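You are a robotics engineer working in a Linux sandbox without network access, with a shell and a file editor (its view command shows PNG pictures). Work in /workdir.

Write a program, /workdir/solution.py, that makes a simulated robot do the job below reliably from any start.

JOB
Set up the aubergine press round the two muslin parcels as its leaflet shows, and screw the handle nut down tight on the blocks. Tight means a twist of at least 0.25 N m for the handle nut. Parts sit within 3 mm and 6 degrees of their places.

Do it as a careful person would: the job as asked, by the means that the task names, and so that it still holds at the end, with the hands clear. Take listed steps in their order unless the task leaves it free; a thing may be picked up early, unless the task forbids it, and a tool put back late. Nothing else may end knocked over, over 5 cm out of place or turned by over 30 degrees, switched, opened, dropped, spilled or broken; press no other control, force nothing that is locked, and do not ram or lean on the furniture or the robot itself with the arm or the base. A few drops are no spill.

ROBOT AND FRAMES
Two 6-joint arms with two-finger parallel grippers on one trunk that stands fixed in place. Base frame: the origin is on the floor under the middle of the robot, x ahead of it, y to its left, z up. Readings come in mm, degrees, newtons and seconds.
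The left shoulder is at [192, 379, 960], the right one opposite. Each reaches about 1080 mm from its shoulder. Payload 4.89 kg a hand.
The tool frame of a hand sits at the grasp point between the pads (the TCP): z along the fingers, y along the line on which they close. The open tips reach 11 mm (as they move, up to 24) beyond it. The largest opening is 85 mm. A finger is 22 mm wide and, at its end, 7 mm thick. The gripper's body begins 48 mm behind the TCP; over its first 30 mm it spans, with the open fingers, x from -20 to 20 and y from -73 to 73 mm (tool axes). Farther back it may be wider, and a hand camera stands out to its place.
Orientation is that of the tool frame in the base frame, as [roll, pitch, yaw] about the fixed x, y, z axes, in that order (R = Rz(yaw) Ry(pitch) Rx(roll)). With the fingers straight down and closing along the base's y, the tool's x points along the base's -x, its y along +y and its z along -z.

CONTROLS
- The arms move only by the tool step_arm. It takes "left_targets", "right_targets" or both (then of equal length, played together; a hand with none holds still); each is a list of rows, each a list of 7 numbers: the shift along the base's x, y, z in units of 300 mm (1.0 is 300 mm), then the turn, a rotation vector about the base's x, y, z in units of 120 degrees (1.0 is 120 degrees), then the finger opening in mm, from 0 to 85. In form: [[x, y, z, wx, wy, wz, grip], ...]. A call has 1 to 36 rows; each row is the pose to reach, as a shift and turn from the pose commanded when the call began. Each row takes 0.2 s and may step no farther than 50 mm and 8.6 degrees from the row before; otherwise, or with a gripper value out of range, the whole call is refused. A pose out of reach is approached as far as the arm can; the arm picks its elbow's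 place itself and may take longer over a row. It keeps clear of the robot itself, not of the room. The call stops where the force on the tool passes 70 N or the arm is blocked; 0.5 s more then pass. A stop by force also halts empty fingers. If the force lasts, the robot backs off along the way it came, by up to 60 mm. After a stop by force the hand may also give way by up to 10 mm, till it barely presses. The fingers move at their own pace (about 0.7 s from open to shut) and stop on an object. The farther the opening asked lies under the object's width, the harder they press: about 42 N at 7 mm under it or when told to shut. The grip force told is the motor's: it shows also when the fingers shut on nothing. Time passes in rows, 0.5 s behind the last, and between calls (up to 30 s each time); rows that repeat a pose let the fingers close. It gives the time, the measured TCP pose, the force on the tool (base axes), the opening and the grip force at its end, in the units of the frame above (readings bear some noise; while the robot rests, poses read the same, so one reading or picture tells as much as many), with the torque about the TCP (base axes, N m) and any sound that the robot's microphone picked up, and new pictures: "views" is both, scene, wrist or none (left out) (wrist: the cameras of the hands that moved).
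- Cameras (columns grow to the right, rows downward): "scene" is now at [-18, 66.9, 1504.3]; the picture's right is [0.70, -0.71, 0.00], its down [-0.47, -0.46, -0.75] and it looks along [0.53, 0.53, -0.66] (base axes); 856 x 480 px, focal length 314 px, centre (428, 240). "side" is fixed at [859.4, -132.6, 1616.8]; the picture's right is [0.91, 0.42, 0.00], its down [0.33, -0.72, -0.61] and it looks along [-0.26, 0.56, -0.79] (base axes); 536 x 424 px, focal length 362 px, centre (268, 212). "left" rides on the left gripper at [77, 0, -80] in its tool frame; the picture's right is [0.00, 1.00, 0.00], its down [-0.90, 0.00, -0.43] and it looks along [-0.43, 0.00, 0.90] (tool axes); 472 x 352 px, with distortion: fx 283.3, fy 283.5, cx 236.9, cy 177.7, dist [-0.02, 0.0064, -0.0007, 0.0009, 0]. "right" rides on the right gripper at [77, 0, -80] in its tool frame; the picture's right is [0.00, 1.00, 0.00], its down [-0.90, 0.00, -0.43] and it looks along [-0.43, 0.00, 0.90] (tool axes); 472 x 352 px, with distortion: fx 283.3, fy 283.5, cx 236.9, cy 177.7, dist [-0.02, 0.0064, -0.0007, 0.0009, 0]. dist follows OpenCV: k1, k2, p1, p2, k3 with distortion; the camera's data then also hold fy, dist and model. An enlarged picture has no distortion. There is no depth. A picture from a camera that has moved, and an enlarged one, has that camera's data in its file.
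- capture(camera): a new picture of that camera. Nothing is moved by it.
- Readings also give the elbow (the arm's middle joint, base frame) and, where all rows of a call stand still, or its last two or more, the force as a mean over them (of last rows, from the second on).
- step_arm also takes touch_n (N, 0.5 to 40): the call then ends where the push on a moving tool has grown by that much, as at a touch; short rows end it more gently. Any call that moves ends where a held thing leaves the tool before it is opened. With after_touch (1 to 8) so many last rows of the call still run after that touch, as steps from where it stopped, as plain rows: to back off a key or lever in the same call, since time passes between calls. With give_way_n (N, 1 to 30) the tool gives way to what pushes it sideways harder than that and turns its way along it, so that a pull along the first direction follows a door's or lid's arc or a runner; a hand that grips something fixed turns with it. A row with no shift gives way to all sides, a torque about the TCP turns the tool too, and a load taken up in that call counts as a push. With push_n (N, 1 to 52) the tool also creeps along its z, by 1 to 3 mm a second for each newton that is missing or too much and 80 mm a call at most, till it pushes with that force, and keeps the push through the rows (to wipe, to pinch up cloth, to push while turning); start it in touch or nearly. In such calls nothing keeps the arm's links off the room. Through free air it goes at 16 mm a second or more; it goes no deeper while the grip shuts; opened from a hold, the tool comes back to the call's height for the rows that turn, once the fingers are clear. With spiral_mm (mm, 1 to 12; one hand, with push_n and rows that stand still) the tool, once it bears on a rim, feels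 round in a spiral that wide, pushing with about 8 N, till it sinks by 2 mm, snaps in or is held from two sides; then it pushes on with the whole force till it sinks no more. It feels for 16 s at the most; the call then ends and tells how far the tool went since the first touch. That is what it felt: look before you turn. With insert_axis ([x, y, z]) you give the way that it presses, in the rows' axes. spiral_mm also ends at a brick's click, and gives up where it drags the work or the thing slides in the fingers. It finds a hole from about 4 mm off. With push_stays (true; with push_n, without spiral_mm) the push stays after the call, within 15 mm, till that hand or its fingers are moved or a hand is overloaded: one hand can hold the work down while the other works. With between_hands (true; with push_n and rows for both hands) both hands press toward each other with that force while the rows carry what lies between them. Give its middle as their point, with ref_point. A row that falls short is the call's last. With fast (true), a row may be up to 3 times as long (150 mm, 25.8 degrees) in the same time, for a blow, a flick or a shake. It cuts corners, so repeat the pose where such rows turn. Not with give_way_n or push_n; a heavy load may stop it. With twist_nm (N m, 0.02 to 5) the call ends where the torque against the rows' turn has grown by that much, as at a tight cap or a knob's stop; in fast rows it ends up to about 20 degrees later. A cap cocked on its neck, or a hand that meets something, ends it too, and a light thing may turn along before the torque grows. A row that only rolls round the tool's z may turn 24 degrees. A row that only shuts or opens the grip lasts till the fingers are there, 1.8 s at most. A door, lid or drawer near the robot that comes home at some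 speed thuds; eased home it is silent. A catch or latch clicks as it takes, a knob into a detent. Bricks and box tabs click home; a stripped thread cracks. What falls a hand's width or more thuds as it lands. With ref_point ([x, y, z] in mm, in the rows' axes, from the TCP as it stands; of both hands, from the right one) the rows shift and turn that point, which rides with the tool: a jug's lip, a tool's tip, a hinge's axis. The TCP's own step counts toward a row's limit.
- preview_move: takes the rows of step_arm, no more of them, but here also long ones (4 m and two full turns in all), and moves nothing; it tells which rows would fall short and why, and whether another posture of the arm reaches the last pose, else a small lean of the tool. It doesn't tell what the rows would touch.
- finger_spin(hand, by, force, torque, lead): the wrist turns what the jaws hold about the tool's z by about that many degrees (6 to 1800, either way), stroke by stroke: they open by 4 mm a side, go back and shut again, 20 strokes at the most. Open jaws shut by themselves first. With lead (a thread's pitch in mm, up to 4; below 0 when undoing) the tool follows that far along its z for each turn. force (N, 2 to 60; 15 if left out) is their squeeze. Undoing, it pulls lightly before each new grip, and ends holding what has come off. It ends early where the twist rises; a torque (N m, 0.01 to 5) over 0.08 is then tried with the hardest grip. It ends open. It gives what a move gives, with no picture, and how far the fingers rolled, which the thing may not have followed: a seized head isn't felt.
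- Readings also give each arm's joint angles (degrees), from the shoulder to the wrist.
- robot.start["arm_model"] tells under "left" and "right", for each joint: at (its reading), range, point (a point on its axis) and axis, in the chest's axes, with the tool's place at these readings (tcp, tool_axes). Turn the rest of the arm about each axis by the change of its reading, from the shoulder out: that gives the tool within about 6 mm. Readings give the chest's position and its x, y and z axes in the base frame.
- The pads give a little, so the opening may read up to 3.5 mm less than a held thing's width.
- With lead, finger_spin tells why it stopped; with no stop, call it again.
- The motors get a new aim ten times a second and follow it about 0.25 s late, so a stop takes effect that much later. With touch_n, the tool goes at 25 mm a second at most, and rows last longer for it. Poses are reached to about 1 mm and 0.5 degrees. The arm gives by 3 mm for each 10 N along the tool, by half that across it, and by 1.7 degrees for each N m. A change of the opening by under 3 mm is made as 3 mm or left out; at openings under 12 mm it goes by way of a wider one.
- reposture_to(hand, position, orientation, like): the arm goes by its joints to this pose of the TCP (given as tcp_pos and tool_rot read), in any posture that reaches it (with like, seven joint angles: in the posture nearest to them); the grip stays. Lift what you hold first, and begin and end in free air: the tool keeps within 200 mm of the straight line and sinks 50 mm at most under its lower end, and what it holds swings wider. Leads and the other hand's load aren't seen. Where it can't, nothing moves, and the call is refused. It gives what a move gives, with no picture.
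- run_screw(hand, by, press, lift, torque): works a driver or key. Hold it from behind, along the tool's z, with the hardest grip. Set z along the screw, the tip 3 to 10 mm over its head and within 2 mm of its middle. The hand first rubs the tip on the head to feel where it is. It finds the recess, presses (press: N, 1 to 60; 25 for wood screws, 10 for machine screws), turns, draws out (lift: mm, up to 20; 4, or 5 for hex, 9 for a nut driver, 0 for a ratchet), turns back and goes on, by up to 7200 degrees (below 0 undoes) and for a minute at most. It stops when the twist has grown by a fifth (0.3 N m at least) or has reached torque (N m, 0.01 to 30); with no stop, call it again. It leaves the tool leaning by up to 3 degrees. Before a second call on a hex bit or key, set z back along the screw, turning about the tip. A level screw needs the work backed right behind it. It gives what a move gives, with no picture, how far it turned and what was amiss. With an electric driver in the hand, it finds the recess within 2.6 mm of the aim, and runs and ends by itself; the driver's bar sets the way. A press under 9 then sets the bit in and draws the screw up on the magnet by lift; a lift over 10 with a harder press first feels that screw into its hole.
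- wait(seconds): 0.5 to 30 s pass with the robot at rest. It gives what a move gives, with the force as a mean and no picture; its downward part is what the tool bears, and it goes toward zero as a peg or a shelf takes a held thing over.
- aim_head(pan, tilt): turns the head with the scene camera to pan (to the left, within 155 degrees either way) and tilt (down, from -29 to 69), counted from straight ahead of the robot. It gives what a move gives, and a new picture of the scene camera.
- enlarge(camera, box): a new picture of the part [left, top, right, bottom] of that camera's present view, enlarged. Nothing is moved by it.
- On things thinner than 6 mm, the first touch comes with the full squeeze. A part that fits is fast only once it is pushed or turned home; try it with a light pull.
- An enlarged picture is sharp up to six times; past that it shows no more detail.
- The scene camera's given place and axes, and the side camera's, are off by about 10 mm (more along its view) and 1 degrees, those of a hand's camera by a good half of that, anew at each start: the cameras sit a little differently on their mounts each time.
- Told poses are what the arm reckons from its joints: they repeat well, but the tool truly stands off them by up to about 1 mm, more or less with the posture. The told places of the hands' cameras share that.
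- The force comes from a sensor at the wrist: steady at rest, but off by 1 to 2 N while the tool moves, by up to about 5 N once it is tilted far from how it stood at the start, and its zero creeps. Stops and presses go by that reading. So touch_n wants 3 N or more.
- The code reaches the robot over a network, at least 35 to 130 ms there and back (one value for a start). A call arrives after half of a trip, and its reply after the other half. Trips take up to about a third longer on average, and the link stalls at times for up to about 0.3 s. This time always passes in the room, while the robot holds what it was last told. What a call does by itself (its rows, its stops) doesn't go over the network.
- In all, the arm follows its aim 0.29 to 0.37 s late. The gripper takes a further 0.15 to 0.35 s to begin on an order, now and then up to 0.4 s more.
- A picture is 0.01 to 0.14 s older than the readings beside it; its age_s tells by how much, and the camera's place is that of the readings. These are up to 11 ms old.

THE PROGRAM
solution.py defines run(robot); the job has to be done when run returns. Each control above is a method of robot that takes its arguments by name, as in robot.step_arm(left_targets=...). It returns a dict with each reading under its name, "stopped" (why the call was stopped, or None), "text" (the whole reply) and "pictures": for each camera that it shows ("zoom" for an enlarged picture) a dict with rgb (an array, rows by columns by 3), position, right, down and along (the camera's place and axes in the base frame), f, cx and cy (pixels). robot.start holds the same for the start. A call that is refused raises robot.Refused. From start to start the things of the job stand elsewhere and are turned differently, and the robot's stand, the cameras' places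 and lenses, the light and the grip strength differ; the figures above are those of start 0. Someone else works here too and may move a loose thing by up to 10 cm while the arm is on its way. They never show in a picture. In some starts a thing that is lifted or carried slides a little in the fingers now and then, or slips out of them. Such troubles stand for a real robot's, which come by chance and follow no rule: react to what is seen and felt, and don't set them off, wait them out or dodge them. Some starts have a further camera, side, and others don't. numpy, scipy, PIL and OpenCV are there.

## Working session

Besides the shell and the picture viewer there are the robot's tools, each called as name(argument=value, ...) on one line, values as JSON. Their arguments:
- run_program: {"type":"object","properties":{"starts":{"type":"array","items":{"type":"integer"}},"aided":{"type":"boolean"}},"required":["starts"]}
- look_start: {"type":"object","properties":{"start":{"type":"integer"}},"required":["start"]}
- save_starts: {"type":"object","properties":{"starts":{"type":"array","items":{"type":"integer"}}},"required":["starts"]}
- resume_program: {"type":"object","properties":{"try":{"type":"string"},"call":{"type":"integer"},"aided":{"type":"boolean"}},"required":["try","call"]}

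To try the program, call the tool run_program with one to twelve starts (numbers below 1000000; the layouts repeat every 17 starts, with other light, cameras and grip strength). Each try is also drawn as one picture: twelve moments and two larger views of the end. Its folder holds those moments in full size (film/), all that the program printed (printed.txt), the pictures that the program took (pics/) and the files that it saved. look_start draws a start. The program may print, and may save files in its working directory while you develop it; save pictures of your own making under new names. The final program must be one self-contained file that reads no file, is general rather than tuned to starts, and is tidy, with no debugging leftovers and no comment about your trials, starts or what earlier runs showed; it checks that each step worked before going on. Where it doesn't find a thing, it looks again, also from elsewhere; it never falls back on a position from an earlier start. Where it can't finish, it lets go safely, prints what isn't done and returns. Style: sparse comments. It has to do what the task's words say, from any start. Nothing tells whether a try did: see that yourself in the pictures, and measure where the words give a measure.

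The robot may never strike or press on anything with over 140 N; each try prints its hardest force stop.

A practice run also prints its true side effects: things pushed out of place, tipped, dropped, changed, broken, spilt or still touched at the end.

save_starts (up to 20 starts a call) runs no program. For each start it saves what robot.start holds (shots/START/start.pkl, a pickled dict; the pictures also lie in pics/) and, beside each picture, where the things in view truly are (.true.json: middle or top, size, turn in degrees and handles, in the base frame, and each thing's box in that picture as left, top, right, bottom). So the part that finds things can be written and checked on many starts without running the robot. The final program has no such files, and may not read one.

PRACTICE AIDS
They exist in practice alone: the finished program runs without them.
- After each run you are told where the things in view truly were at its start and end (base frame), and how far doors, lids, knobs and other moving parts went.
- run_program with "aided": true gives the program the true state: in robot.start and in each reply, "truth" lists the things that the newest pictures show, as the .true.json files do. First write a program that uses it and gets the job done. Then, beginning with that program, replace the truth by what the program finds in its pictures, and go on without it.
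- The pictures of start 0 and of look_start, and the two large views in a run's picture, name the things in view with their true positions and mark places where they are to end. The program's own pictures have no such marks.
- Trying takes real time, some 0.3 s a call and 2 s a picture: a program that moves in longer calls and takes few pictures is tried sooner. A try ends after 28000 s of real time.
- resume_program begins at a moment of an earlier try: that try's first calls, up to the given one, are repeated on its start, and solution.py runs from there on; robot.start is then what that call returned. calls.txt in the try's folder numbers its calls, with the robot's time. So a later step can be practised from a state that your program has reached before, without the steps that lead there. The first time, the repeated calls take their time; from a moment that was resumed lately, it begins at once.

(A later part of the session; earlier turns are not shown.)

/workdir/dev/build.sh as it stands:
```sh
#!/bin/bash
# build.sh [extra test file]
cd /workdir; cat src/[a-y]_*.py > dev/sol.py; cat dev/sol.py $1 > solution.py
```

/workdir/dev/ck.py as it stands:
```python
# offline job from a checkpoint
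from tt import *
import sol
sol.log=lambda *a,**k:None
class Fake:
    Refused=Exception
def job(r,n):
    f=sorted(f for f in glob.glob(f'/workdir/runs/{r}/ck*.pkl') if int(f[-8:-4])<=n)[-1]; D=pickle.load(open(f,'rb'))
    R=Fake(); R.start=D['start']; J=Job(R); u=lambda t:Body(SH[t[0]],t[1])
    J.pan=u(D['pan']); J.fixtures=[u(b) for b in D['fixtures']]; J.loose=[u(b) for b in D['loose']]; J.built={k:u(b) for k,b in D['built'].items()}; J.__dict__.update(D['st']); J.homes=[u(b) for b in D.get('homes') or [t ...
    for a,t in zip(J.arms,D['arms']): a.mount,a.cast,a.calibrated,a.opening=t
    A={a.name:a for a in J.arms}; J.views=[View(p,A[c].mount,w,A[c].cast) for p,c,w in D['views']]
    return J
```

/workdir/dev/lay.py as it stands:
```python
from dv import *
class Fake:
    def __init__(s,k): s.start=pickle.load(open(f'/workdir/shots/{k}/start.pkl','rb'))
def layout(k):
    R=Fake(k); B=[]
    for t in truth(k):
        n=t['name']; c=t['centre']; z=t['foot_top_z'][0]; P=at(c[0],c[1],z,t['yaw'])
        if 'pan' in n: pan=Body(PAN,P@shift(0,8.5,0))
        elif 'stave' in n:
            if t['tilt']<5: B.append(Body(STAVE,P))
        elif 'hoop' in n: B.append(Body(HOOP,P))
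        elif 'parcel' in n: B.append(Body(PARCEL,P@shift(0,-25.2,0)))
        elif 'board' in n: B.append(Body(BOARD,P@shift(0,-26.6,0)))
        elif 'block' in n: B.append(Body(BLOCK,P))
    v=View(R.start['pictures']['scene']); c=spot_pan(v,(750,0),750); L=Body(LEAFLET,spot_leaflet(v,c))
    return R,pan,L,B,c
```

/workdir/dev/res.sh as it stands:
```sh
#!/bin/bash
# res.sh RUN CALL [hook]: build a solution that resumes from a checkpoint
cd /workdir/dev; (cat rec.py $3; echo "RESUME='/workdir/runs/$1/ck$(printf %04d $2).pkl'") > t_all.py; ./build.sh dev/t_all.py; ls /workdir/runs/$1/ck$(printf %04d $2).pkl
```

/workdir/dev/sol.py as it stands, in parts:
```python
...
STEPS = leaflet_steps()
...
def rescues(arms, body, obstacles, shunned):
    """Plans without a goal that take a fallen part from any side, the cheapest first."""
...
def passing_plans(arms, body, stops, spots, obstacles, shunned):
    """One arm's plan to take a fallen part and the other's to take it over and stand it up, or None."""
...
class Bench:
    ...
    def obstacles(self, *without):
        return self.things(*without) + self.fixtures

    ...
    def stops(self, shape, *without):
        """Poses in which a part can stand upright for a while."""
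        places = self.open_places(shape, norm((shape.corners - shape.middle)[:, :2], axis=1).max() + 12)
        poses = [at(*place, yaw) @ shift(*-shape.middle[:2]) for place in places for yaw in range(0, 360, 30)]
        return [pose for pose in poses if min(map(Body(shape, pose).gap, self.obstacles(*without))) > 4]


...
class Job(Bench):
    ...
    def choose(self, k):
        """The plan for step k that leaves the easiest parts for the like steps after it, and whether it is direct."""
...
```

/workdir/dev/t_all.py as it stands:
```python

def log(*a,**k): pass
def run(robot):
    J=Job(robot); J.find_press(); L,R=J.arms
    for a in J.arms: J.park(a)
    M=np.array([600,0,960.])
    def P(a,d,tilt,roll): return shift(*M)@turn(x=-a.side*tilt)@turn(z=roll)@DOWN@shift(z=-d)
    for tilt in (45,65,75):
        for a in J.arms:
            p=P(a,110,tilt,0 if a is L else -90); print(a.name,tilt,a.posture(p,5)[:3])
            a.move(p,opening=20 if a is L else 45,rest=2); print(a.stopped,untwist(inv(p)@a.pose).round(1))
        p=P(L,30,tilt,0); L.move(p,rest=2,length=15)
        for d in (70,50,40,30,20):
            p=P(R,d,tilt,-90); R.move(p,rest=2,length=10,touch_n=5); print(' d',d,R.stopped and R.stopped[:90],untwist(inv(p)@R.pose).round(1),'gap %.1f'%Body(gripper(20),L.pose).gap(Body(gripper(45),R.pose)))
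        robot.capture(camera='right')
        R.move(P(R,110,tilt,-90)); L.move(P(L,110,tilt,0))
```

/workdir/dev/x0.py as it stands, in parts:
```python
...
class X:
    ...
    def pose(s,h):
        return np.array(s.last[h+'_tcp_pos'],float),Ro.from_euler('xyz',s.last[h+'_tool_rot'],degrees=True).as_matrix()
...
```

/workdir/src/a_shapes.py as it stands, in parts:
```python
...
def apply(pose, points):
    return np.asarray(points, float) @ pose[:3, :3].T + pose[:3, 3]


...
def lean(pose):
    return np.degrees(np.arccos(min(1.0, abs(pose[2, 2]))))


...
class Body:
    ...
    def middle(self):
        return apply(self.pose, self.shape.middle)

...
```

```bash
cd /workdir; sed -n 401,810p src/f_job.py
```

```text
            taker.grip(grasp.width - 8)
        log("pass", untwist(inv(grip) @ taker.pose), taker.width, taker.force, taker.stopped, view=taker.look(), bodies=[giver.held])
        passed = arrived and taker.gripping and abs(taker.width + 0.5 - grasp.width) < 3
        if passed:
            taker.load, taker.slid, giver.load = Body(giver.load.shape, inv(taker.pose) @ giver.held.pose), 0.0, None
        idle = giver if passed else taker
        idle.grip(giver.width + 8 if passed else plan.opening)
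        idle.move(idle.pose @ shift(z=-PASS_BACK), length=10)
        self.park(idle)
        if not passed:
            raise Trouble(f"the {giver.load.shape.name} can't be handed over")
        self.set_down(taker, plan.goal)

    def draw_out(self, body):
        """Slides a low part into the open, with the shut fingertips on its top; False if they can't get there."""
        others = self.obstacles(body)

        def merit(move):
            stages = [Body(body.shape, shift(*move * share) @ body.pose) for share in (0.15, 0.4, 0.7, 1)]
            gaps = [min(stage.gap(other, 50) for other in others) for stage in stages]
            edge = apply(inv(self.frame), stages[-1].middle)[1] + FRONT - 60
            return gaps[-1] + 8 * min(*gaps, edge, 2) - norm(move) / 10 - 20 * self.shunned[patch(body.pose), tuple(move)]

        def cost(arm, pose):
            effort = max(strain(arm, shift(*move * share) @ pose, 60) for share in (0, 1)) + lean(pose) / 10
            return effort if effort == np.inf else effort - min(
                arm.clearance(shift(*move * share) @ pose, others, 0, 10.0) for share in (0, 0.5, 1))

        points = apply(body.pose, body.shape.core)
        column = points[np.argmin(norm(points - body.middle, axis=1))] + np.outer(np.arange(50), UP)
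        top = column[np.flatnonzero(body.distance(column) < 0).max()]
        poses = [at(*top, yaw) @ turn(y=tilt) @ turn(z=roll) @ DOWN @ shift(z=-tip_reach(0))
                 for yaw, tilt, roll in product(range(0, 360, 30), (5, 20, 35, 48), range(0, 360, 90))]
        for move in sorted(np.vstack([arc(45, 16), arc(100, 16)]), key=merit, reverse=True)[:6]:
            arm, pose = min(product(self.ready, poses), key=lambda option: cost(*option))
            if cost(arm, pose) < 2:
                self.shunned[patch(body.pose), tuple(move)] += 1
                self.employ(arm)
                arm.travel(raised(pose, 40), self.obstacles(), opening=0)
                arm.lower(raised(pose, -5), 40, slow=14, touch=4)
                log("draw", body, move, arm.name, lean(pose), (arm.pose - pose)[:3, 3], arm.force, arm.stopped)
                arm.move(shift(*move) @ arm.pose, length=4, push_n=5)
                log("drawn", (arm.pose - pose)[:3, 3], arm.force, arm.stopped)
                arm.rise(60)
                self.loose.remove(body)
                return True
        return False

    def take(self, plan):
        arm, body, grasp = plan.arm, plan.body, plan.grasp
        body.pose, others = plan.start, self.things(body)

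        def look(*offsets):
            view, before = arm.look(apply(body.pose, body.shape.corners)), body.middle
            tries = [Body(body.shape, shift(*offset) @ body.pose) for offset in ((0, 0), *offsets)]
            sure, seen = best_fit(tries, [view], on_level, others, (3, 2, 1.5, 1, 1))
            body.pose = seen.pose
            log("look", body, body.middle - before, sure, view=view, bodies=[body])
            return sure, norm(body.middle - before)

        def give_up():
            self.shunned[patch(plan.start @ grasp.pose)] += 1.5
            arm.rise(60)
            self.loose.remove(body)
            raise Lost(body)

        self.employ(arm)
        way = way_up(body.pose @ grasp.pose)
        hover = 22 + body.heights[1] - apply(body.pose @ grasp.pose, gripper(round(grasp.width)).corners)[:, 2].min()
        arm.travel(shift(*way * hover) @ body.pose @ grasp.pose, self.obstacles(), plan.opening)
        first, _ = look(*arc(4, 4))
        if first < 0.45:
            give_up()
        target = body.pose @ grasp.pose
        arm.lower(raised(target, -1.0 if body.shape is BOARD else 0), hover - 10, way=way)
        log("down", untwist(inv(target) @ arm.pose), arm.force, arm.stopped)
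        short = (arm.pose - target)[2, 3]
        second, moved = look()
        if second < 0.6 * first or moved > 3 or short > (2.5 if body.shape in (BOARD, HOOP) else 5):
            give_up()
        arm.grip(grasp.width - 8)
        log("grip", arm.width, arm.squeeze, arm.force)
        if not arm.gripping or abs(arm.width + 0.5 - grasp.width) > 3:
            arm.grip(plan.opening)
            give_up()
        self.loose.remove(body)
        arm.load, arm.slid = Body(body.shape, inv(arm.pose) @ body.pose), 0.0
        arm.rise(60)
        self.check_hold(arm, arm.look(self.around_load(arm)))

    def around_load(self, arm):
        corners = apply(arm.held.pose, arm.load.shape.corners)
        return np.vstack([corners, corners - 10 * UP])

    def check_hold(self, arm, view, others=()):
        """Measures how the part lies in the fingers now, and whether it has slid down in them."""
        if not arm.gripping:
            raise Trouble(f"the {arm.load.shape.name} slipped out")
        body = arm.held
        pose = slipped(body, arm.pose, view, np.arange(-arm.slid, 26 - arm.slid, 1.3), others)
        body.pose = body.pose if pose is None else pose
        fit(body, [view], in_fingers(body, arm.pose, *((0.2, 0.3) if pose is None else (1, 1))), others, (2, 1.5, 1, 0.8))
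        arm.slid = max(0.0, arm.slid + (arm.held.middle - body.middle)[2])
        log("hold", untwist(inv(arm.held.pose) @ body.pose), support(body, [view], others), arm.width, np.array(slipped.info[0]), *slipped.info[1:], *["SLID"] * (pose is not None), view=view, bodies=[body])
        arm.load.pose = inv(arm.pose) @ body.pose

    def let_go(self, arm):
        body = arm.held
        arm.grip(arm.width + (3.3 if body.shape is PARCEL else RELEASE))
        arm.load = None
        arm.rise(60)
        return body

    def set_down(self, arm, goal, anyhow=False):
        """Stands the held part on the table or a tray; anyhow lets it go at whatever height it touches."""
        arm.travel(raised(goal @ inv(arm.load.pose), 55), self.obstacles())
        self.check_hold(arm, arm.look(self.around_load(arm)))
        arm.lower(raised(goal @ inv(arm.load.pose), -8 - arm.slid), 50, slow=20, touch=5)
        log("set_down", untwist(inv(goal) @ arm.held.pose), arm.force, arm.stopped)
        height = arm.held.pose[2, 3] - goal[2, 3]
        if not arm.gripping or height > 7 and not anyhow:
            raise Trouble("the part didn't come down on the table")
        body = self.let_go(arm)
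        body.pose = shift(*(body.pose - goal)[:2, 3]) @ goal
        if abs(height) < 3 and goal[2, 2] > 0.999:
            self.loose.append(body)
        else:
            self.doubts.append(body.middle)

    def look_at_press(self, arm, clear=True):
        """Checks the pan and, while it hangs clear of its seat, the held part."""
        view = arm.look(np.vstack([apply(self.pan.pose, prism(arc(95), 0, 30)), self.around_load(arm)]))
        if clear or not arm.gripping:
            self.check_hold(arm, view, self.things())
        self.check_press(view, held=[arm.held])
        return view

    def put(self, arm, k, goal):
        """Seats the held part as step k asks and lets go of it."""
        shape, entry, place = STEPS[k].shape, KIT[STEPS[k].shape].entry, inv(self.pan.pose) @ goal
        outward = self.pan.pose[:3, :2] @ apply(place, shape.middle)[:2]
        outward *= entry.outward / max(norm(outward), 1)

        def target():
            return self.pan.pose @ place @ inv(arm.load.pose)

        hovers = [shift(*outward * share) @ raised(target(), entry.hover) for share in (1, 0.7, 0.4, 0.2)]
        arm.travel(next((pose for pose in hovers if arm.posture(pose, 14.0)), hovers[-1]), self.obstacles())
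        for attempt in range(3):
            self.look_at_press(arm)
            if arm.clearance(target(), self.obstacles(), arm.width + 3) < -2:
                raise Trouble(f"the {shape.name} lies badly in the fingers")
            arm.lower(raised(target(), 0 if entry.drop else -2.5 - arm.slid), entry.straight, 18 if shape in (STAVE, NUT) else 8)
            log("set", untwist(inv(target()) @ arm.pose), arm.force, arm.torque, arm.stopped)
            if attempt and shape in (STAVE, NUT) and arm.gripping and (arm.pose - target())[2, 3] > entry.sag:
                arm.feel_in()
                log("spiral", untwist(inv(target()) @ arm.pose), arm.force, arm.stopped)
            if entry.drop and arm.stopped:
                arm.rise(0.8)
            view, body = self.look_at_press(arm, False), arm.held
            height = misfit(body, [self.pan.pose @ place])[0][2]
            down = height < entry.sag + 1.8 * attempt * (shape is BLOCK)
            if down and not entry.drop:
                body.pose = raised(body.pose, -height)
                if shape is not STAVE:
                    fit(body, [view], on_level(body, 0.5, 0.5), self.things(), (2, 1.5, 1, 0.8))
                arm.load.pose = inv(arm.pose) @ body.pose
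            offset, angle = misfit(body, [self.pan.pose @ place])
            log("seat", offset, angle, "height", height, support(body, [view], self.things()), view=view, bodies=[body])
            if down and (shape is STAVE or norm(offset[:2]) < 1.5 + 0.4 * attempt and angle < 3.5):
                self.built[k] = Body(shape, raised(self.let_go(arm).pose, -entry.drop))
                return
            if arm.slid > 5 and not down:
                break
            arm.rise(6 if down else 12)
        raise Trouble(f"the {shape.name} doesn't go into its place", self.pan.middle)

    def inspect(self, arm, k):
        """Checks the part just set, and the others of its kind."""
        view, right = arm.look(apply(self.pan.pose, prism(arc(90), 0, 110))), True
        self.check_press(view)
        for j, body in self.built.items():
            if body.shape is STEPS[k].shape:
                goals, others = self.places(j), self.things(body)
                poses = [body.pose, min(goals, key=lambda goal: norm(goal - body.pose))]
                poses += [body.pose @ turn(z=yaw) for yaw in (-4, 4) if body.shape is PARCEL]
                tries = [Body(body.shape, pose) for pose in poses]
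                sure, seen = best_fit(tries, [view], lambda b: on_level(b, yaw=2, height=0.3, tilt=0.5), others)
                log("placed" if j == k else "  other", j, *misfit(seen, goals), sure, *["WRONG"][:int(disorder(seen, goals) > 1)], view=view if j == k else None, bodies=[seen])
                if j == k or sure > 0.7:
                    body.pose = seen.pose
                    right = right and sure > 0.5 and disorder(seen, goals) < 1
        if not right:
            raise Trouble(f"a {STEPS[k].shape.name} seems to sit wrong", self.pan.middle)

    def bend_over(self, pan):
        """How far the better arm's elbow is still bent with its hand over the spindle."""
        postures = [arm.posture(pan @ at(0, 0, NUT_START + 28, yaw) @ HUB_GRASP.pose, 1.0)
                    for arm in self.ready for yaw in (0, 180)]
        return max((posture.bend for posture in postures if posture), default=0)

    def fetch_press(self):
        """Lifts the press by its spindle and sets it down nearer to the robot."""
        aside = apply(inv(self.frame), self.pan.middle)[0]
        moves = [shift(*self.frame[:3, :3] @ (-aside * way / 200, -way, 0)) for way in range(20, 200, 5)]
        move = next((move for move in moves if self.bend_over(move @ self.pan.pose) > 37), moves[-1])
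        plan = best_plan(self.ready, self.pan, [move @ self.pan.pose], self.loose + self.fixtures, self.shunned)
        if plan is None:
            raise Trouble("the press is out of reach")
        arm = plan.arm
        self.employ(arm)
        arm.travel(raised(self.pan.pose @ plan.grasp.pose, 50), self.obstacles(), opening=40)
        self.check_press(arm.look(apply(self.pan.pose, prism(arc(95), 0, 100))))
        grip = self.pan.pose @ plan.grasp.pose
        arm.lower(grip, 40)
        arm.grip(3)
        log("fetch", move[:2, 3], arm.width, arm.force, arm.stopped)
        if not arm.gripping or abs(arm.width - plan.grasp.width) > 3:
            arm.grip(40)
            raise Lost(self.pan)
        arm.move(raised(grip, 14), length=4)
        log("lift", arm.width, arm.force, arm.stopped)
        arm.move(move @ raised(grip, 14), length=5, touch_n=15)
        arm.lower(raised(arm.pose, -20), 20, slow=20, touch=8)
        log("fetched", untwist(inv(move @ grip) @ arm.pose), arm.force, arm.stopped)
        self.move_press(shift(*(arm.pose - grip)[:2, 3]) @ self.pan.pose)
        arm.grip(40)
        arm.rise(50)
        self.doubts.append(self.pan.middle)

    def grip_nut(self, arm, nut):
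        """Takes the hub between the bar's arms, with the wrist wound back."""
        grasp = HUB_GRASP

        def target():
            return at(*self.pan.pose[:2, 3], nut.pose[2, 3], heading(nut.pose[:, 0])) @ grasp.pose

        for _ in range(2):
            posture = arm.posture(raised(target(), 28), 8.0)
            if posture is None or abs(posture.roll + 75) > 92:
                nut.pose = nut.pose @ turn(z=180)
        above, now = raised(target(), 28), arm.posture(arm.pose, 5.0)
        if now and posture and norm((arm.pose - above)[:3, 3]) < 8 and lean(arm.pose) < 2:
            arm.roll(arm.posture(above, 8.0).roll - now.roll)
        else:
            arm.travel(above, self.obstacles(), grasp.width + 13)
        view, others = arm.look(apply(self.pan.pose, prism(arc(90), 0, 150))), self.things(nut)
        self.check_press(view)
        tries = [Body(NUT, nut.pose @ turn(z=wrap(yaw, 180))) for yaw in range(0, 180, 10)]
        sure, seen = best_fit(tries, [view], lambda body: on_level(body, 1, 5, 1), others, (3, 1.5, 1))
        log("nut", untwist(inv(nut.pose) @ seen.pose), seen.pose[2, 3] - TABLE, sure, view=view, bodies=[seen])
        if sure < 0.4:
            raise Trouble("the nut isn't seen on the spindle")
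        nut.pose = seen.pose
        arm.lower(target(), 24, slow=0)
        if arm.pose[2, 3] > target()[2, 3] + 3:
            raise Trouble("the fingers don't get down to the nut's hub")
        arm.grip(grasp.width - 9)
        if not arm.gripping or abs(arm.width - grasp.width) > 3:
            raise Trouble("the fingers have no hold on the nut")

    def pull_tight(self, arm, zero):
        """Turns on in small steps, till the fingers bear on the bar if need be; gives the greatest twist."""
        twists = [0.0]
        for _ in range(16):
            arm.play([arm.pose @ turn(z=angle) for angle in (1.5, 3, 3, 3)], twist_nm=0.5)
            twists.append(arm.torque[2] - zero)
            if twists[-1] >= TWIST_AIM or arm.stopped:
                break
        log("tight", np.array(twists), arm.width, arm.stopped)
        return max(twists)

    def screw_down(self):
        nut = self.built[len(STEPS) - 1]
        poses = [at(*nut.pose[:3, 3], yaw) @ HUB_GRASP.pose for yaw in (0, 120, 240)]
        arm = min(self.ready, key=lambda a: min(strain(a, pose, 28) for pose in poses) + self.shunned[a, NUT])
        self.shunned[arm, NUT] += 1
        self.employ(arm)
        twists = []
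        for _ in range(30):
            self.grip_nut(arm, nut)
            zero, hold = arm.torque[2], inv(arm.pose) @ nut.pose
            if not arm.roll(min(180, 115 - arm.posture(arm.pose, 5.0).roll), 15, push_n=4, twist_nm=0.15):
                twists.append(self.pull_tight(arm, zero))
            nut.pose = arm.pose @ hold
            log("turn", nut.pose[2, 3] - TABLE, arm.force, arm.torque, zero, arm.stopped)
            arm.grip(arm.width + 13)
            arm.rise(28)
            if twists and twists[-1] >= TWIST_AIM or sum(twist >= TWIST_ENOUGH for twist in twists) > 1:
                if nut.pose[2, 3] - TABLE > NUT_SEAT + 4:
                    raise Trouble("the nut binds above the blocks")
                self.tight = True
                return
        raise Trouble("the nut doesn't come tight")

    def free_hand(self, arm):
        """After a trouble: stands what the hand still holds where it is safe, and lifts the hand."""
        arm.read(self.robot.wait(seconds=0.5))
        if arm.load is None:
            arm.grip(max(arm.opening, arm.width + 10))
        elif not arm.gripping:
            self.doubts.append(arm.held.middle)
            arm.load = None
        if arm.pose[2, 3] < TABLE + 230:
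            arm.rise(40)
        if arm.load is not None:
            self.put_aside(arm)

    def put_aside(self, arm):
        """Stands the held part in the open, or else lays it there as flat as the hold allows."""
        shape, hold = arm.load.shape, inv(arm.load.pose)

        def fitting(goals):
            return (goal for goal in goals if strain(arm, goal @ hold, 60) < 5
                    and min(map(Body(shape, goal).gap, self.obstacles())) > 4
                    and arm.clearance(goal @ hold, self.obstacles(), min(85, arm.width + RELEASE)) > 0)

        def lying():
            bodies = [Body(shape, turn(z=yaw) @ turn(y=tilt) @ DOWN @ arm.load.pose)
                      for tilt in range(-54, 55, 9) for yaw in range(0, 360, 45)]
            places = np.array(self.open_places(shape, shape.radius + 5))
            for body, place in product(sorted(bodies, key=lambda b: round(b.middle[2] - b.heights[0])), places):
                yield shift(*place - (*body.middle[:2], body.heights[0])) @ body.pose

        goals = list(fitting(self.stops(shape))) or list(islice(fitting(lying()), 20))
        if not goals:
            raise Trouble(f"there is no place for the {shape.name}")
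        tries = self.shunned[arm, "aside"]
        self.shunned[arm, "aside"] += 1
        self.set_down(arm, goals[5 * tries % len(goals)], tries % 2 == 1)

    def advance(self):
        """Does the next thing that is still to do."""
        todo = [k for k in range(len(STEPS)) if k not in self.built]
        if self.frame is None or not self.ready:
            self.find_press(first=int(self.frame is not None))
            for arm in self.arms:
                self.calibrate(arm)
            if not self.ready:
                raise Trouble("no hand camera gets a good look at the pan")
        elif not self.surveyed:
            self.survey()
            self.surveyed = True
            self.seek(self.pan.middle)
        elif self.doubts:
            spot = self.doubts.pop()
            self.look_round(spot)
            if not self.doubts:
                self.seek(spot)
        elif len(todo) > 2 and self.bend_over(self.pan.pose) < 27:
            self.fetch_press()
        elif todo:
            self.set_part(todo[0])
        else:
            self.screw_down()

    def work(self):
        """Works until the press is tight or one step has failed too often."""
        failures, trouble = Counter(), None
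        for _ in range(120):
            if self.tight or failures[len(self.built)] > 10:
                break
            try:
                for arm in self.arms if trouble else ():
                    self.free_hand(arm)
                trouble = None
                checkpoint(self)
                self.advance()
            except (Trouble, self.robot.Refused) as error:
                trouble = error
                failures[len(self.built)] += 1
                log("TROUBLE", str(error)[:200])
                if getattr(error, "spot", None) is not None:
                    self.doubts.append(error.spot)
        return trouble

    def finish(self):
        """Lets go of anything still held, on whatever lies under it, and draws the arms back."""
        for arm in self.arms:
            for action in (self.free_hand, self.put_down_here, self.park):
                try:
                    action(arm)
                except (Trouble, self.robot.Refused) as error:
                    print("While clearing the hands:", error)

    def put_down_here(self, arm):
        if arm.load is not None:
            arm.lower(raised(arm.pose, TABLE - 2 - arm.held.heights[0]), 400, touch=5)
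            self.let_go(arm)


def run(robot):
    job = Job(robot)
    trouble = job.work()
    job.finish()
    if job.tight:
        print("The press is set up and its nut is tight.")
    else:
        todo = Counter(step.shape.name for k, step in enumerate(STEPS) if k not in job.built)
        print("Not done:", *(f"{count} x {name} to set," for name, count in todo.items()), "the nut to tighten.")
        print("The last trouble:", trouble)
```

```bash
cd /workdir/dev; cat sim.py; cat tt.py; cat lg.sh; cat ed.py; cat mv.py; nproc; free -g; for r in 028_start1 028_start5 028_start6 028_start9; do ls ../runs/$r/ck*.pkl | tr '\n' ' ' | sed 's#../runs/[^/]*/##g'; echo; done
```

```text
# kinematic dry run of the planning on the layouts
import sys;sys.path.insert(0,'/workdir/dev')
import sol
from lay import *
sol.log=lambda *a,**k:None
NUTPOS={}
def dry(k,dpan=(0,0)):
    R,pan,L,B,c=layout(k); J=Job(R); t=time.time()
    J.find_press(); J.pan=pan; J.loose=B
    pan.pose=shift(*dpan)@pan.pose
    for x in truth(k):
        if 'stave' in x['name'] and x['tilt']>5: B.append(Body(STAVE,at(*x['centre'][:2],TABLE,x['yaw'])@KIT[STAVE].rests[1]))
    B.append(Body(NUT,J.frame@at(365,-105,5,30)))
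    def spots(shape):
        reach=norm((shape.corners-shape.middle)[:,:2],axis=1).max()+12; S=[]
        grid=ground(J.pan.middle,240,20,TABLE+10).reshape(-1,3); room=np.min([b.distance(grid) for b in J.obstacles()],axis=0)
        for s in sorted(grid[room>reach+15,:2],key=lambda p:norm(p-J.pan.middle[:2])+.3*norm(p)):
            l=apply(inv(J.frame),np.r_[s,0])
            if l[1]>-160+reach and (abs(l[0])<115-reach or l[1]>165+reach) and all(norm(s-q)>45 for q in S): S.append(s)
        return S[:10]
    J.stops=lambda sh:[at(*s,TABLE,y)@shift(*-sh.middle[:2]) for s in spots(sh) for y in range(0,360,30)]; J.seek=lambda s:None
    for a in J.arms:
        n=sum(any((p@CAMERA)[2,2]<-.72 for p in a.viewpoints(pan.pose[:3,3]+25*UP,d,[pan,*J.fixtures],aim)) for d,*aim in ((250, 0, 0), (330, 10, 22), (330, 10, -22), (250, 0, 0), (380, -14, 0), (300, 14, 0)))
        a.calibrated=n>=5
    o=['+'.join(a.name[0] for a in J.ready)]
    for a in J.arms:
        a.travel=lambda t,o,opening=None,a=a: (a.route(t,o),setattr(a,'pose',t)); a.look=lambda p=None: None
        J.park(a); o.append('%.0f,%.0f'%tuple(apply(inv(J.frame),a.pose[:3,3])[:2]))
    o.append(''.join(str(len(J.views_of(apply(J.frame,(x,y,0))))) for x,y in ((-265, 25), (265, 25), (0, -40), (-330, 200), (330, 200), (-450, -40), (450, -40))))
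    o.append('b%.0f'%J.bend_over(pan.pose))
    for j,(sh,_) in enumerate(STEPS):
      for tr in range(3):
        try: p,direct=J.choose(j)
        except Trouble as e:
            o.append('[%s]'%sh.name); J.built[j]=Body(sh,J.goals(j)[0]); c=[b for b in J.loose if b.shape is sh]; c and J.loose.remove(c[0]); break
        J.loose.remove(p.body); a=p.arm; a.pose=raised(p.start@p.grasp.pose,50); a.load=Body(sh,inv(p.grasp.pose)); a.opening=p.grasp.width-8
        e=KIT[sh].entry; out=apply(p.goal,sh.middle)-pan.middle; out[2]=0; out*=e.outward/max(norm(out),1)
        t0=time.time()
        try: H=[shift(*out*k_)@raised(p.goal@p.grasp.pose,e.hover) for k_ in (1,.7,.4,.2)]; W=a.route(next((h for h in H if a.posture(h,14.)),H[-1]) if direct else raised(p.goal@p.grasp.pose,35),J.obstacles()); w='' if time.time()-t0<.7 else '(%d,%.0fs,z%.0f)'%(len(W),time.time()-t0,max(x[2,3] for x in W))
        except Trouble: w='!NOWAY'
        a.load=None
        o.append('%s%s%s%.0f%s/%.0f%s'%('' if direct else '>',sh.name[:2],a.name[0].upper(),lean(p.grasp.pose),'' if p.grasp.width==KIT[sh].grasps[0].width else 'w',p.cost,w))
        if direct: J.built[j]=Body(sh,raised(p.goal,-e.drop)); break
        J.loose.append(Body(sh,p.goal))
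    print(k,*o,'%.0fs'%(time.time()-t),flush=True)
if __name__=='__main__':
    for k in map(int,sys.argv[1:]): dry(k)
# estimate vs truth for logged bodies
from dv import *
import glob
SH={s.name:s for s in (PAN,ROOM,LEAFLET,STAVE,HOOP,PARCEL,BOARD,BLOCK,NUT)}
N={'stave':'basket stave','hoop':'steel hoop','parcel':'muslin parcel','half board':'half board','block':'pressing block','handle nut':'handle nut','pan':'red press pan'}
def load(r): return pickle.load(open(glob.glob('/workdir/runs/'+r+'*')[0]+'/rec.pkl','rb'))
def view(D,L):
    p=D['pics'][L['pic']]; m,c=D['arms'][p['cam']]; return View(p['pic'],m,p['w'],c)
def tru(D,L,b):
    T=[t for t in D['pics'][L['pic']]['truth'] or [] if t['name']==N[b.shape.name]]
    return min(T,key=lambda t:norm(t['centre']-b.middle),default=None)
if __name__=='__main__':
    D=load(sys.argv[1])
    for L in D['logs']:
        if int(sys.argv[2])<=L['n']<=int(sys.argv[3]) and L['tag']!='pan':
            n,P=L['bodies'][0]; b=Body(SH[n],P); t=tru(D,L,b)
            if t: print(L['n'],L['tag'],n,'est-true',(b.middle-t['centre'])@P[:3,:3],'lean %.1f true %d'%(lean(P),t['tilt']),'yaw %.1f'%wrap(heading(P[:,0])-t['yaw'],180))
#!/bin/bash
# lg.sh RUN [from] [to] [extra pattern]
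awk -v a=${2:-0} -v b=${3:-99999} '$1>=a && $1<=b' /workdir/runs/$1/log.txt | grep -E "TROUBLE|DROP|draw|SLID|examine|gone|WRONG|review|RELAY|JUDGE${4:+|$4}" | sed -E 's/ lean / L/g; s/\.[0-9]([,|])/\1/g; s/ +/ /g' | cut -c1-150
def sub(f,a,b):
    f='/workdir/'+f; s=open(f).read(); assert s.count(a)==1,(f,s.count(a),a); open(f,'w').write(s.replace(a,b))
def cut(f,a,b,new):
    f='/workdir/'+f; s=open(f).read(); i=s.index(a); j=s.index(b,i) if b else len(s); open(f,'w').write(s[:i]+new+s[j:])
A,B,C,D,E,F=['src/'+n+'.py' for n in('a_shapes','b_vision','c_search','d_arm','e_grasps','f_job')]
import sys,glob;sys.path.insert(0,'/workdir/dev')
from mont import *
d=glob.glob('/workdir/runs/'+sys.argv[1]+'*')[0]; a,b=int(sys.argv[2]),int(sys.argv[3]); pat=sys.argv[4] if len(sys.argv)>4 else ''
F=[f for f in sorted(glob.glob(d+'/v*.jpg')) if a<=int(f.split('/v')[-1][:4])<=b and any(p in f.split('/')[-1] for p in pat.split(','))]
ims=[]
for f in F:
    im=np.array(Image.open(f)); cv2.putText(im,f.split('/')[-1][1:-4],(4,16),0,.55,(255,255,0),2); ims.append(im)
mont(ims,min(len(ims),3 if len(ims)<=9 else 4))
2
               total        used        free      shared  buff/cache   available
Mem:               3           0           3           0           0           3
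Swap:              0           0           0
ck0000.pkl ck0027.pkl ck0041.pkl ck0056.pkl ck0072.pkl ck0086.pkl ck0101.pkl ck0115.pkl ck0133.pkl ck0153.pkl ck0166.pkl ck0180.pkl ck0195.pkl ck0209.pkl ck0224.pkl ck0238.pkl ck0253.pkl ck0273.pkl ck0288.pkl ck0303.pkl ck0324.pkl ck0333.pkl ck0354.pkl ck0363.pkl ck0384.pkl ck0393.pkl ck0414.pkl ck0418.pkl ck0431.pkl ck0439.pkl ck0443.pkl ck0456.pkl ck0464.pkl ck0468.pkl ck0481.pkl ck0489.pkl ck0493.pkl ck0506.pkl ck0514.pkl ck0518.pkl ck0531.pkl ck0539.pkl ck0543.pkl ck0556.pkl ck0564.pkl 
ck0000.pkl ck0028.pkl ck0042.pkl ck0056.pkl ck0071.pkl ck0086.pkl ck0100.pkl ck0121.pkl ck0137.pkl ck0151.pkl ck0169.pkl ck0183.pkl ck0197.pkl ck0212.pkl ck0226.pkl ck0241.pkl ck0246.pkl ck0259.pkl ck0263.pkl ck0277.pkl ck0281.pkl ck0295.pkl ck0299.pkl ck0313.pkl ck0317.pkl ck0331.pkl ck0335.pkl ck0349.pkl ck0353.pkl ck0367.pkl ck0371.pkl ck0385.pkl ck0389.pkl ck0403.pkl ck0407.pkl ck0421.pkl 
ck0000.pkl ck0027.pkl ck0041.pkl ck0056.pkl ck0072.pkl ck0087.pkl ck0102.pkl ck0117.pkl ck0138.pkl ck0152.pkl ck0178.pkl ck0193.pkl ck0208.pkl ck0220.pkl ck0232.pkl ck0247.pkl ck0261.pkl ck0275.pkl ck0280.pkl ck0300.pkl ck0304.pkl ck0324.pkl ck0328.pkl ck0354.pkl ck0358.pkl ck0384.pkl ck0388.pkl ck0414.pkl ck0418.pkl ck0444.pkl ck0448.pkl ck0474.pkl ck0478.pkl ck0504.pkl ck0508.pkl ck0534.pkl ck0538.pkl ck0564.pkl 
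ck0000.pkl ck0027.pkl ck0041.pkl ck0056.pkl ck0070.pkl ck0082.pkl ck0100.pkl ck0118.pkl ck0212.pkl ck0226.pkl ck0329.pkl ck0344.pkl ck0391.pkl ck0405.pkl ck0419.pkl ck0433.pkl ck0447.pkl ck0463.pkl ck0475.pkl ck0489.pkl ck0502.pkl ck0518.pkl ck0533.pkl ck0548.pkl ck0650.pkl ck0714.pkl ck0747.pkl ck0751.pkl ck0771.pkl ck0775.pkl ck0787.pkl ck0791.pkl ck0811.pkl ck0815.pkl ck0827.pkl ck0831.pkl ck0843.pkl ck0847.pkl ck0859.pkl ck0863.pkl ck0875.pkl ck0879.pkl ck0891.pkl 
```

```bash
cd /workdir/dev; for r in 028_start1 028_start5 028_start6 028_start9; do echo == $r; grep -E "DROP|TROUBLE|found|=== ck|gone" ../runs/$r/log.txt | grep -v "^ *[0-9]* *[0-9]*s found.* lean 0.0" | awk '/DROP/{p=1} p' | cut -c1-150 | head -40; done
```

```text
== 028_start1
 111  247s DROP stave 9 11 stave(834.6,-113.2,852.9|92.0 lean 0.3)
 111  247s TROUBLE forced drop
 115  252s === ck 4
 133  293s found stave(845.2,-30.1,762.0|125.7 lean 70.9) 1.93
 133  293s === ck 4
 144  327s TROUBLE the pan isn't where it was
 153  348s === ck 4
 166  375s === ck 4
 180  404s === ck 5
 195  435s === ck 6
 209  459s === ck 7
 224  488s === ck 8
 238  516s === ck 9
 249  543s DROP stave 11 39 stave(752.9,-83.4,942.7|-168.9 lean 74.8)
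 249  543s TROUBLE forced drop
 253  548s === ck 9
 273  602s found stave(685.9,11.4,755.8|39.4 lean 79.4) 1.80
 273  602s === ck 9
 288  642s === ck 10
 299  664s DROP hoop 11 15 hoop(768.4,-116.5,908.4|76.4 lean 0.3)
 299  664s TROUBLE forced drop
 303  669s === ck 10
 324  725s found hoop(731.5,51.3,758.4|-73.7 lean 4.3) 1.17
 324  725s === ck 10
 328  745s TROUBLE a hoop lay too close to its neighbours
 333  752s === ck 10
 354  805s found hoop(731.5,51.6,758.7|-134.5 lean 4.3) 1.19
 354  805s === ck 10
 358  825s TROUBLE a hoop lay too close to its neighbours
 363  832s === ck 10
 384  886s found hoop(730.9,58.5,758.6|3.6 lean 4.1) 1.17
 384  886s === ck 10
 388  906s TROUBLE a hoop lay too close to its neighbours
 393  913s === ck 10
 414  967s found hoop(733.8,66.5,758.3|-168.6 lean 4.4) 1.09
 414  967s === ck 10
 414  967s TROUBLE no hoop can be brought to its place
 418  979s === ck 10
 431 1007s === ck 10
 439 1025s === ck 10
== 028_start5
  96  218s DROP stave 23 25 stave(873.5,-7.8,853.0|52.7 lean 0.2)
  96  218s TROUBLE forced drop
 100  224s === ck 3
 121  289s found stave(948.9,0.7,760.7|-93.4 lean 71.7) 1.23
 121  289s === ck 3
 137  334s === ck 4
 147  354s DROP stave 11 27 stave(857.0,97.0,854.8|-7.0 lean 9.4)
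 147  354s TROUBLE forced drop
 151  359s === ck 4
 169  402s found stave(950.8,118.3,752.2|32.8 lean 83.5) 1.28
 169  402s === ck 4
 183  433s === ck 5
 197  463s === ck 6
 212  498s === ck 7
 226  527s === ck 8
 241  554s === ck 9
 241  554s TROUBLE a stave lay too close to its neighbours
 246  591s === ck 9
 259  621s === ck 9
 259  621s TROUBLE a stave lay too close to its neighbours
 263  656s === ck 9
 277  692s === ck 9
 277  692s TROUBLE a stave lay too close to its neighbours
 281  727s === ck 9
 295  763s === ck 9
 295  763s TROUBLE a stave lay too close to its neighbours
 299  798s === ck 9
 313  833s === ck 9
 313  833s TROUBLE a stave lay too close to its neighbours
 317  868s === ck 9
 331  904s === ck 9
 331  904s TROUBLE a stave lay too close to its neighbours
 335  939s === ck 9
 349  975s === ck 9
 349  975s TROUBLE a stave lay too close to its neighbours
 353 1010s === ck 9
 367 1046s === ck 9
 367 1046s TROUBLE a stave lay too close to its neighbours
 371 1081s === ck 9
 385 1116s === ck 9
== 028_start6
 113  264s DROP stave 6 12 stave(894.1,2.2,872.5|89.5 lean 0.1)
 113  264s TROUBLE forced drop
 117  269s === ck 4
 138  327s found stave(937.2,191.6,793.9|101.8 lean 0.9) 1.94
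 138  327s === ck 4
 148  348s DROP stave 3 6 stave(893.7,-16.2,853.4|90.0 lean 0.1)
 148  348s TROUBLE forced drop
 152  353s === ck 4
 172  405s found stave(949.8,6.3,745.0|-1.3 lean 89.9) 1.99
 172  405s gone stave(879.2,182.6,795.0|45.0 lean 0.0)
 178  425s === ck 4
 193  464s === ck 5
 208  495s === ck 6
 216  510s TROUBLE the left arm didn't arrive (stopped in row 4 (left hand): the held thing left the tool; the commanded pose is now the measured one)
 220  516s === ck 6
 232  540s found stave(822.6,215.7,794.5|80.0 lean 0.4) 2.01
 232  540s === ck 6
 247  576s === ck 7
 261  599s === ck 8
 275  626s === ck 9
 275  626s TROUBLE a stave lay too close to its neighbours
 280  663s === ck 9
 294  698s gone block(718.9,-174.0,757.0|85.4 lean 0.0)
 300  711s === ck 9
 300  711s TROUBLE a stave lay too close to its neighbours
 304  746s === ck 9
 318  779s gone block(719.4,-174.3,756.4|85.7 lean 0.0)
 324  792s === ck 9
 324  792s TROUBLE a stave lay too close to its neighbours
 328  827s === ck 9
 342  861s gone half board(817.6,-215.7,758.0|-94.1 lean 0.0)
 342  861s gone block(719.3,-174.3,757.0|85.8 lean 0.0)
 354  897s found block(719.5,-174.2,756.9|-94.1 lean 0.5) 1.77
 354  897s === ck 9
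 354  897s TROUBLE a stave lay too close to its neighbours
 358  932s === ck 9
 372  965s gone half board(817.7,-215.7,757.7|-94.2 lean 0.0)
 372  965s gone block(719.5,-174.2,756.9|-94.1 lean 0.5)
 384 1002s found block(719.4,-174.3,756.1|85.7 lean 0.1) 1.81
 384 1002s === ck 9
== 028_start9
 222  579s DROP stave 10 11 stave(736.4,-3.0,853.2|11.3 lean 0.2)
 222  579s TROUBLE forced drop
 226  584s === ck 2
 239  612s gone block(711.5,-255.2,757.0|89.8 lean 0.0)
 239  612s gone stave(751.2,103.0,794.8|42.2 lean 0.0)
 239  612s gone block(711.3,-307.5,755.6|89.0 lean 0.0)
 239  612s gone stave(845.2,168.2,794.9|-90.7 lean 5.9)
 247  644s found stave(756.1,77.9,756.4|132.3 lean 84.7) 1.72
 260  682s found block(712.1,-257.3,755.5|88.8 lean 7.8) 1.63
 267  702s found stave(845.7,163.0,795.5|-90.6 lean 8.7) 1.46
 280  747s gone stave(756.1,77.9,756.4|132.3 lean 84.7)
 280  747s gone stave(745.4,106.2,794.7|53.9 lean 0.0)
 280  747s gone stave(845.7,163.0,795.5|-90.6 lean 8.7)
 293  793s found stave(756.3,78.0,756.2|132.2 lean 85.1) 1.50
 305  826s found stave(844.6,166.9,795.0|-90.5 lean 5.2) 1.37
 329  903s === ck 2
 340  934s DROP stave 9 13 stave(736.0,-3.9,853.4|-168.7 lean 0.3)
 340  934s TROUBLE forced drop
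 344  939s === ck 2
 357  968s gone stave(745.3,106.3,794.8|53.9 lean 0.0)
 391 1083s found stave(747.9,63.5,770.1|55.2 lean 85.2) 1.03
 391 1083s === ck 2
 405 1117s === ck 3
 419 1147s === ck 4
 433 1176s === ck 5
 447 1201s === ck 6
 463 1239s === ck 7
 475 1296s === ck 7
 489 1326s === ck 8
 502 1376s === ck 8
 518 1411s === ck 9
 533 1441s === ck 10
 544 1467s DROP hoop 20 23 hoop(749.9,-69.1,909.0|-138.4 lean 0.4)
 544 1467s TROUBLE forced drop
 548 1472s === ck 10
 650 1813s === ck 10
 710 2032s gone block(710.4,-307.9,757.0|88.8 lean 0.0)
 710 2032s TROUBLE no hoop can be brought to its place
 714 2058s === ck 10
 747 2176s === ck 10
```

```bash
cd /workdir/dev; cat > p1.py <<'E'
from ck import *
import time,sys
def show(r,n):
    J=job(r,n); k=min(k for k in range(len(STEPS)) if k not in J.built); sh=STEPS[k].shape
    B=[b for b in J.loose if b.shape is sh]
    print(r,n,k,[(b.middle.round(),round(b.pose[2,2],2)) for b in B])
    t=time.time(); p,d=J.choose(k); print(' choose',p and (p.cost,d),'%.1fs'%(time.time()-t))
    for b in B:
        t=time.time(); others=J.obstacles(b)
        spots = apply(J.frame, list(product(range(-240, 241, 80), (-110, -30), (120, 200))))
        R=list(islice(rescues(J.ready,b,others,J.shunned),80)); print(' rescues',len(R),[(p.arm.name[0],p.grasp.width,round(lean(b.pose@p.grasp.pose))) for p in R[:8]],'%.1fs'%(time.time()-t))
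        t=time.time(); S=J.stops(sh,b); P=passing_plans(J.ready,b,S,spots,others,J.shunned)
        print(' pass',len(S),P and (P[0].arm.name,P[0].grasp.width,P[1].grasp.width,P[1].start[:3,3].round(),lean(P[1].start@P[0].grasp.pose),lean(P[1].start@P[1].grasp.pose),P[1].goal[:3,3]),'%.1fs'%(time.time()-t))
if __name__=='__main__':
    for a in sys.argv[1:]:
        r,n=a.split(':'); show(r,int(n))
E
python p1.py 028_start5:241 028_start6:275
```

```text
028_start5 241 9 [(array([949.,   1., 761.]), np.float64(-0.31))]
 choose None 47.7s
 rescues 0 [] 1.2s
 pass 120 None 5.4s
028_start6 275 9 [(array([950.,   6., 745.]), np.float64(0.0))]
 choose None 33.0s
 rescues 0 [] 0.4s
 pass 96 None 4.0s
```

```bash
cd /workdir/dev; sed -i 's/J.stops=lambda sh:/J.stops=lambda sh,*w:/; s/try: p,direct=J.choose(j)$/try:\n            p,direct=J.choose(j)\n            if p is None: raise Trouble("x")/' sim.py; (timeout 550 python sim.py 0 1 2 3 4 5 6 7 8 > s0.txt 2>&1 &) ; timeout 550 python sim.py 9 10 11 12 13 14 15 16 > s1.txt 2>&1; sleep 15; cat s0.txt s1.txt
```

```text
0 l -224,22 550,-671 3333333 b91 paL12/3 paL12/3 stL0/1 stL0/1(2,1s,z969) stL0/1 stL0/1 stL0/1 stL0/1 stL0/1 stL0/1(3,1s,z1041) hoL0/0 haL0/0 haL0/3(2,1s,z1006) blL0/1 blL0/1 haL0/0 15s
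1 l+r -550,-235 489,-283 3333333 b63 paR12/2 paR12/2 stR20/3(4,1s,z1043) stR0/1(4,1s,z1003) stR20/3 stL10/2 stL0/1(2,1s,z976) stL0/1 stL0/1 stL30w/10(2,1s,z976) hoR0/0 haR0/0 haR0/2 blR0/1 blR0/1 haR0/0 21s
2 l+r -529,-247 512,-287 3333333 b52 paR12/2 paR12/2 stL10/2(4,1s,z1043) stR10/2(3,1s,z1004) stL30/6 stL10/2 stL0/1 stL0/1 stL0/1 stL0/1(2,1s,z910) hoL0/0 haR0/0 haR0/0 blR0/1 blR0/1 haR0/0 16s
3 l+r -531,-232 507,-276 3333333 b53 paR12/2 paR12/2 stL38/5(4,1s,z1038) stR0/1(4,1s,z1035) stL30/6 stL20/3 stL10/2 stL30w/8 stL10/4 stL10/2 hoR0/0 haR0/0 haR0/0 blR0/1 blR0/1 haR0/0 19s
4 l+r -552,-253 490,-247 3333333 b34 paR12/6 paR12/2 stL10/2(4,1s,z1048) stR20/3(3,1s,z1040) stL20/4(4,1s,z1034) stL10/2 stL0/1 stL0/1 stL0/1 stL0/1 hoL0/0 haR14/6 haR7/4 blL0/3 blL20/3 haR8/5 17s
5 l+r -547,-281 453,-260 3333333 b34 paR12/4 paR12/2 stL10/2 stL30/6(3,1s,z978) stL20/3(3,1s,z991) stL0/3 stL0/4 stL0/3 stL0/5 stL0/1(4,1s,z982) hoL0/0 haR7/4 haR0/1 blL0/2 blL10/2 haR8/3 21s
6 l+r -539,-265 464,-247 3333333 b30 paR12/2 paR12/3(2,1s,z903) stL20/3(4,1s,z1093) stR10/3(4,1s,z1024) stL30/6(3,1s,z962) stL10/2 stL0/1 stL0/1 stL0/1 stL10/2(3,1s,z911) hoL0/0 haR7/3 haR0/0 blR10/2 blR0/2 haR0/2 19s
7 l+r -543,-275 536,-339 3333333 b38 paR12/2 paR12/2 stR0/1 stR20/3(3,1s,z1031) stR38/7(4,1s,z1012) stL20/3 stL30w/9 stL10/5 stL10/2 stL50w/10 hoL0/1 haR0/2 haR0/1 blR0/2 blR0/1 haR0/1 18s
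9 l+r -563,-252 515,-315 3333333 b62 paR12/2 paR12/2 stL0/1 stL0/1(3,1s,z998) stL0/3 stL0/1 stL30/6(3,1s,z978) stR0/1 stL10/2 stL0/1 hoL0/0 >haR0/1 haR0/1 haR0/0 blR0/1 blR0/1 haR0/0 18s
10 l+r -536,-246 502,-312 3333333 b47 paR12/2 paR12/2 stL10/2 stL0/2 stL10/2 stL20/3(4,1s,z1048) stL30/5(3,2s,z1034) stR0/1(4,1s,z1008) stR10/2(3,1s,z1033) stL20/3 hoR0/0 haR0/2 haR0/0 blR0/1 blR0/1 haR0/0 19s
11 l+r -541,-279 502,-284 3333333 b53 paR12/2 paR12/2 stL30/3 stL0/1 stL0/1 stL0/1 stL10/2(3,1s,z978) stL30/5 stL0/2 stL0/1 hoL0/0 haR0/2 haR0/0 blR0/1 blR0/1 haR0/0 15s
12 l+r -541,-232 537,-301 3333333 b59 paR12/2 paR12/2 stL30/4(3,1s,z1026) stR0/1(3,1s,z1039) stL20/3 stL10/2 stL0/1 stL0/1 stL0/1(2,1s,z974) stL0/2(3,1s,z1047) hoL0/0 haR0/0 >haR0/2 haR0/3(3,1s,z978) blR0/1 blR0/1 haR0/0 19s
13 l+r -533,-229 505,-283 3333333 b49 paR12/2 paR12/2 stL10/2 stL10/3 stL10/2 stL20/3 stL30/5(4,1s,z1007) stR0/1(4,1s,z994) stR30/3 stL38/7 hoR0/0 haR0/2 haR0/0 blR0/1 blR0/1 haR0/0 16s
14 l+r -542,-252 500,-253 3333333 b57 paR12/2 paR12/2 stL15w/6 stL20/3(3,1s,z1000) stL0/1(3,1s,z1054) stL0/1 stL0/1 stL0/1(3,1s,z910) stL10/2(4,1s,z1039) stL30/7(4,7s,z1050) hoL0/0 haR0/0 haR0/0 blR0/1 blR0/1 haR0/0 23s
15 l+r -557,-277 486,-257 3333333 b18 paR12/2 paR12/2 stL10/2 stL10/2 stL30/4(5,1s,z1004) stR20/4(5,1s,z1024) stL38/9 >stL15w/6 stL20/3 stL10/8(2,2s,z919) stL10/3 hoL0/1 haR0/2 haR7/5(2,1s,z985) blR10/3 blR0/3 haR8/3 24s
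16 l+r -552,-248 526,-308 3333333 b65 paR12/2 paR12/2 stL15w/6(6,2s,z996) stR10/2(3,1s,z1109) stR0/1 stL0/1 stL0/1 stL0/1 stL0/1 stL0/1(4,1s,z926) hoL0/0 haR0/0 haR0/2 blR0/1 blR0/1 haR0/0 19s
```

```bash
cd /workdir/dev; tail -1 s0.txt; ./res.sh 028_start1 303
```

```text
8 l+r -523,-251 519,-266 3333333 b63 paR12/2 paR12/2 stL0/1 stL0/1 stL0/1 stL10/2(3,1s,z911) stL20/6(5,3s,z982) stR30/4(3,1s,z978) stL30/6 >stL15w/7 stR0/1 hoR0/0 haR0/2 haR0/0 blR0/1 blR0w/3 haR0/0 21s
/workdir/runs/028_start1/ck0303.pkl
```

resume_program(try="028_start1", call=303, aided=true)

```text
start 1: the program ran to its end; ended at 2027 s after 549 calls; force stops 0; side effects: none; picture: runs/030_start1/film.png
truly, at the start (base frame, mm): red press pan middle [761.0, -116.0, 813.0], turned -88.0 degrees; basket stave middle [796.0, 260.0, 795.0], turned -51.0 degrees; basket stave middle [832.0, 177.0, 795.0], turned -91.0 degrees; basket stave middle [729.0, 259.0, 795.0], turned 60.0 degrees; basket stave middle [735.0, 33.0, 795.0], turned -36.0 degrees; basket stave middle [871.0, 174.0, 795.0], turned -175.0 degrees; basket stave middle [984.0, 184.0, 790.0], turned -88.0 degrees; basket stave middle [862.0, 227.0, 795.0], turned -106.0 degrees; basket stave middle [871.0, 27.0, 795.0], turned -12.0 degrees; steel hoop middle [718.0, 149.0, 754.0], turned -91.0 degrees; muslin parcel middle [879.0, -318.0, 771.0], turned -89.0 degrees; half board middle [810.0, -319.0, 758.0], turned -89.0 degrees; pressing block middle [708.0, -287.0, 757.0], turned -89.0 degrees; muslin parcel middle [881.0, -433.0, 771.0], turned -89.0 degrees; half board middle [812.0, -435.0, 758.0], turned -89.0 degrees; pressing block middle [709.0, -339.0, 757.0], turned -89.0 degrees
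truly, at the end (base frame, mm): red press pan middle [761.0, -116.0, 813.0], turned -88.0 degrees; basket stave middle [807.0, -77.0, 802.0], turned -43.0 degrees; basket stave middle [730.0, -79.0, 802.0], turned 47.0 degrees; basket stave middle [732.0, -155.0, 802.0], turned -43.0 degrees; basket stave middle [809.0, -153.0, 802.0], turned 46.0 degrees; basket stave middle [768.0, -62.0, 802.0], turned -178.0 degrees; basket stave middle [715.0, -118.0, 802.0], turned -88.0 degrees; basket stave middle [824.0, -115.0, 802.0], turned 91.0 degrees; basket stave middle [770.0, -170.0, 802.0], turned 2.0 degrees; steel hoop middle [769.0, -116.0, 845.0], turned 1.0 degrees; muslin parcel middle [797.0, -115.0, 792.0], turned -89.0 degrees; half board middle [796.0, -115.0, 831.0], turned -89.0 degrees; pressing block middle [769.0, -132.0, 852.0], turned 90.0 degrees; muslin parcel middle [743.0, -117.0, 792.0], turned 92.0 degrees; half board middle [742.0, -116.0, 831.0], turned 91.0 degrees; pressing block middle [770.0, -99.0, 852.0], turned 90.0 degrees
stave x8 1.4/1; hoop x1 0.4/0; parcel x2 2.0/1; half b x2 1.4/1; block x2 2.0/2
tight 16 t=2027 ["the hoop isn't where it was", "the hoop isn't where it was", "the hoop isn't where it was", "the hoop isn't where it was", "the hoop isn't where it was", "the hoop isn't where it was", "the hoop isn't where it was", "the hoop isn't where it was", "the hoop isn't where it was"]
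```

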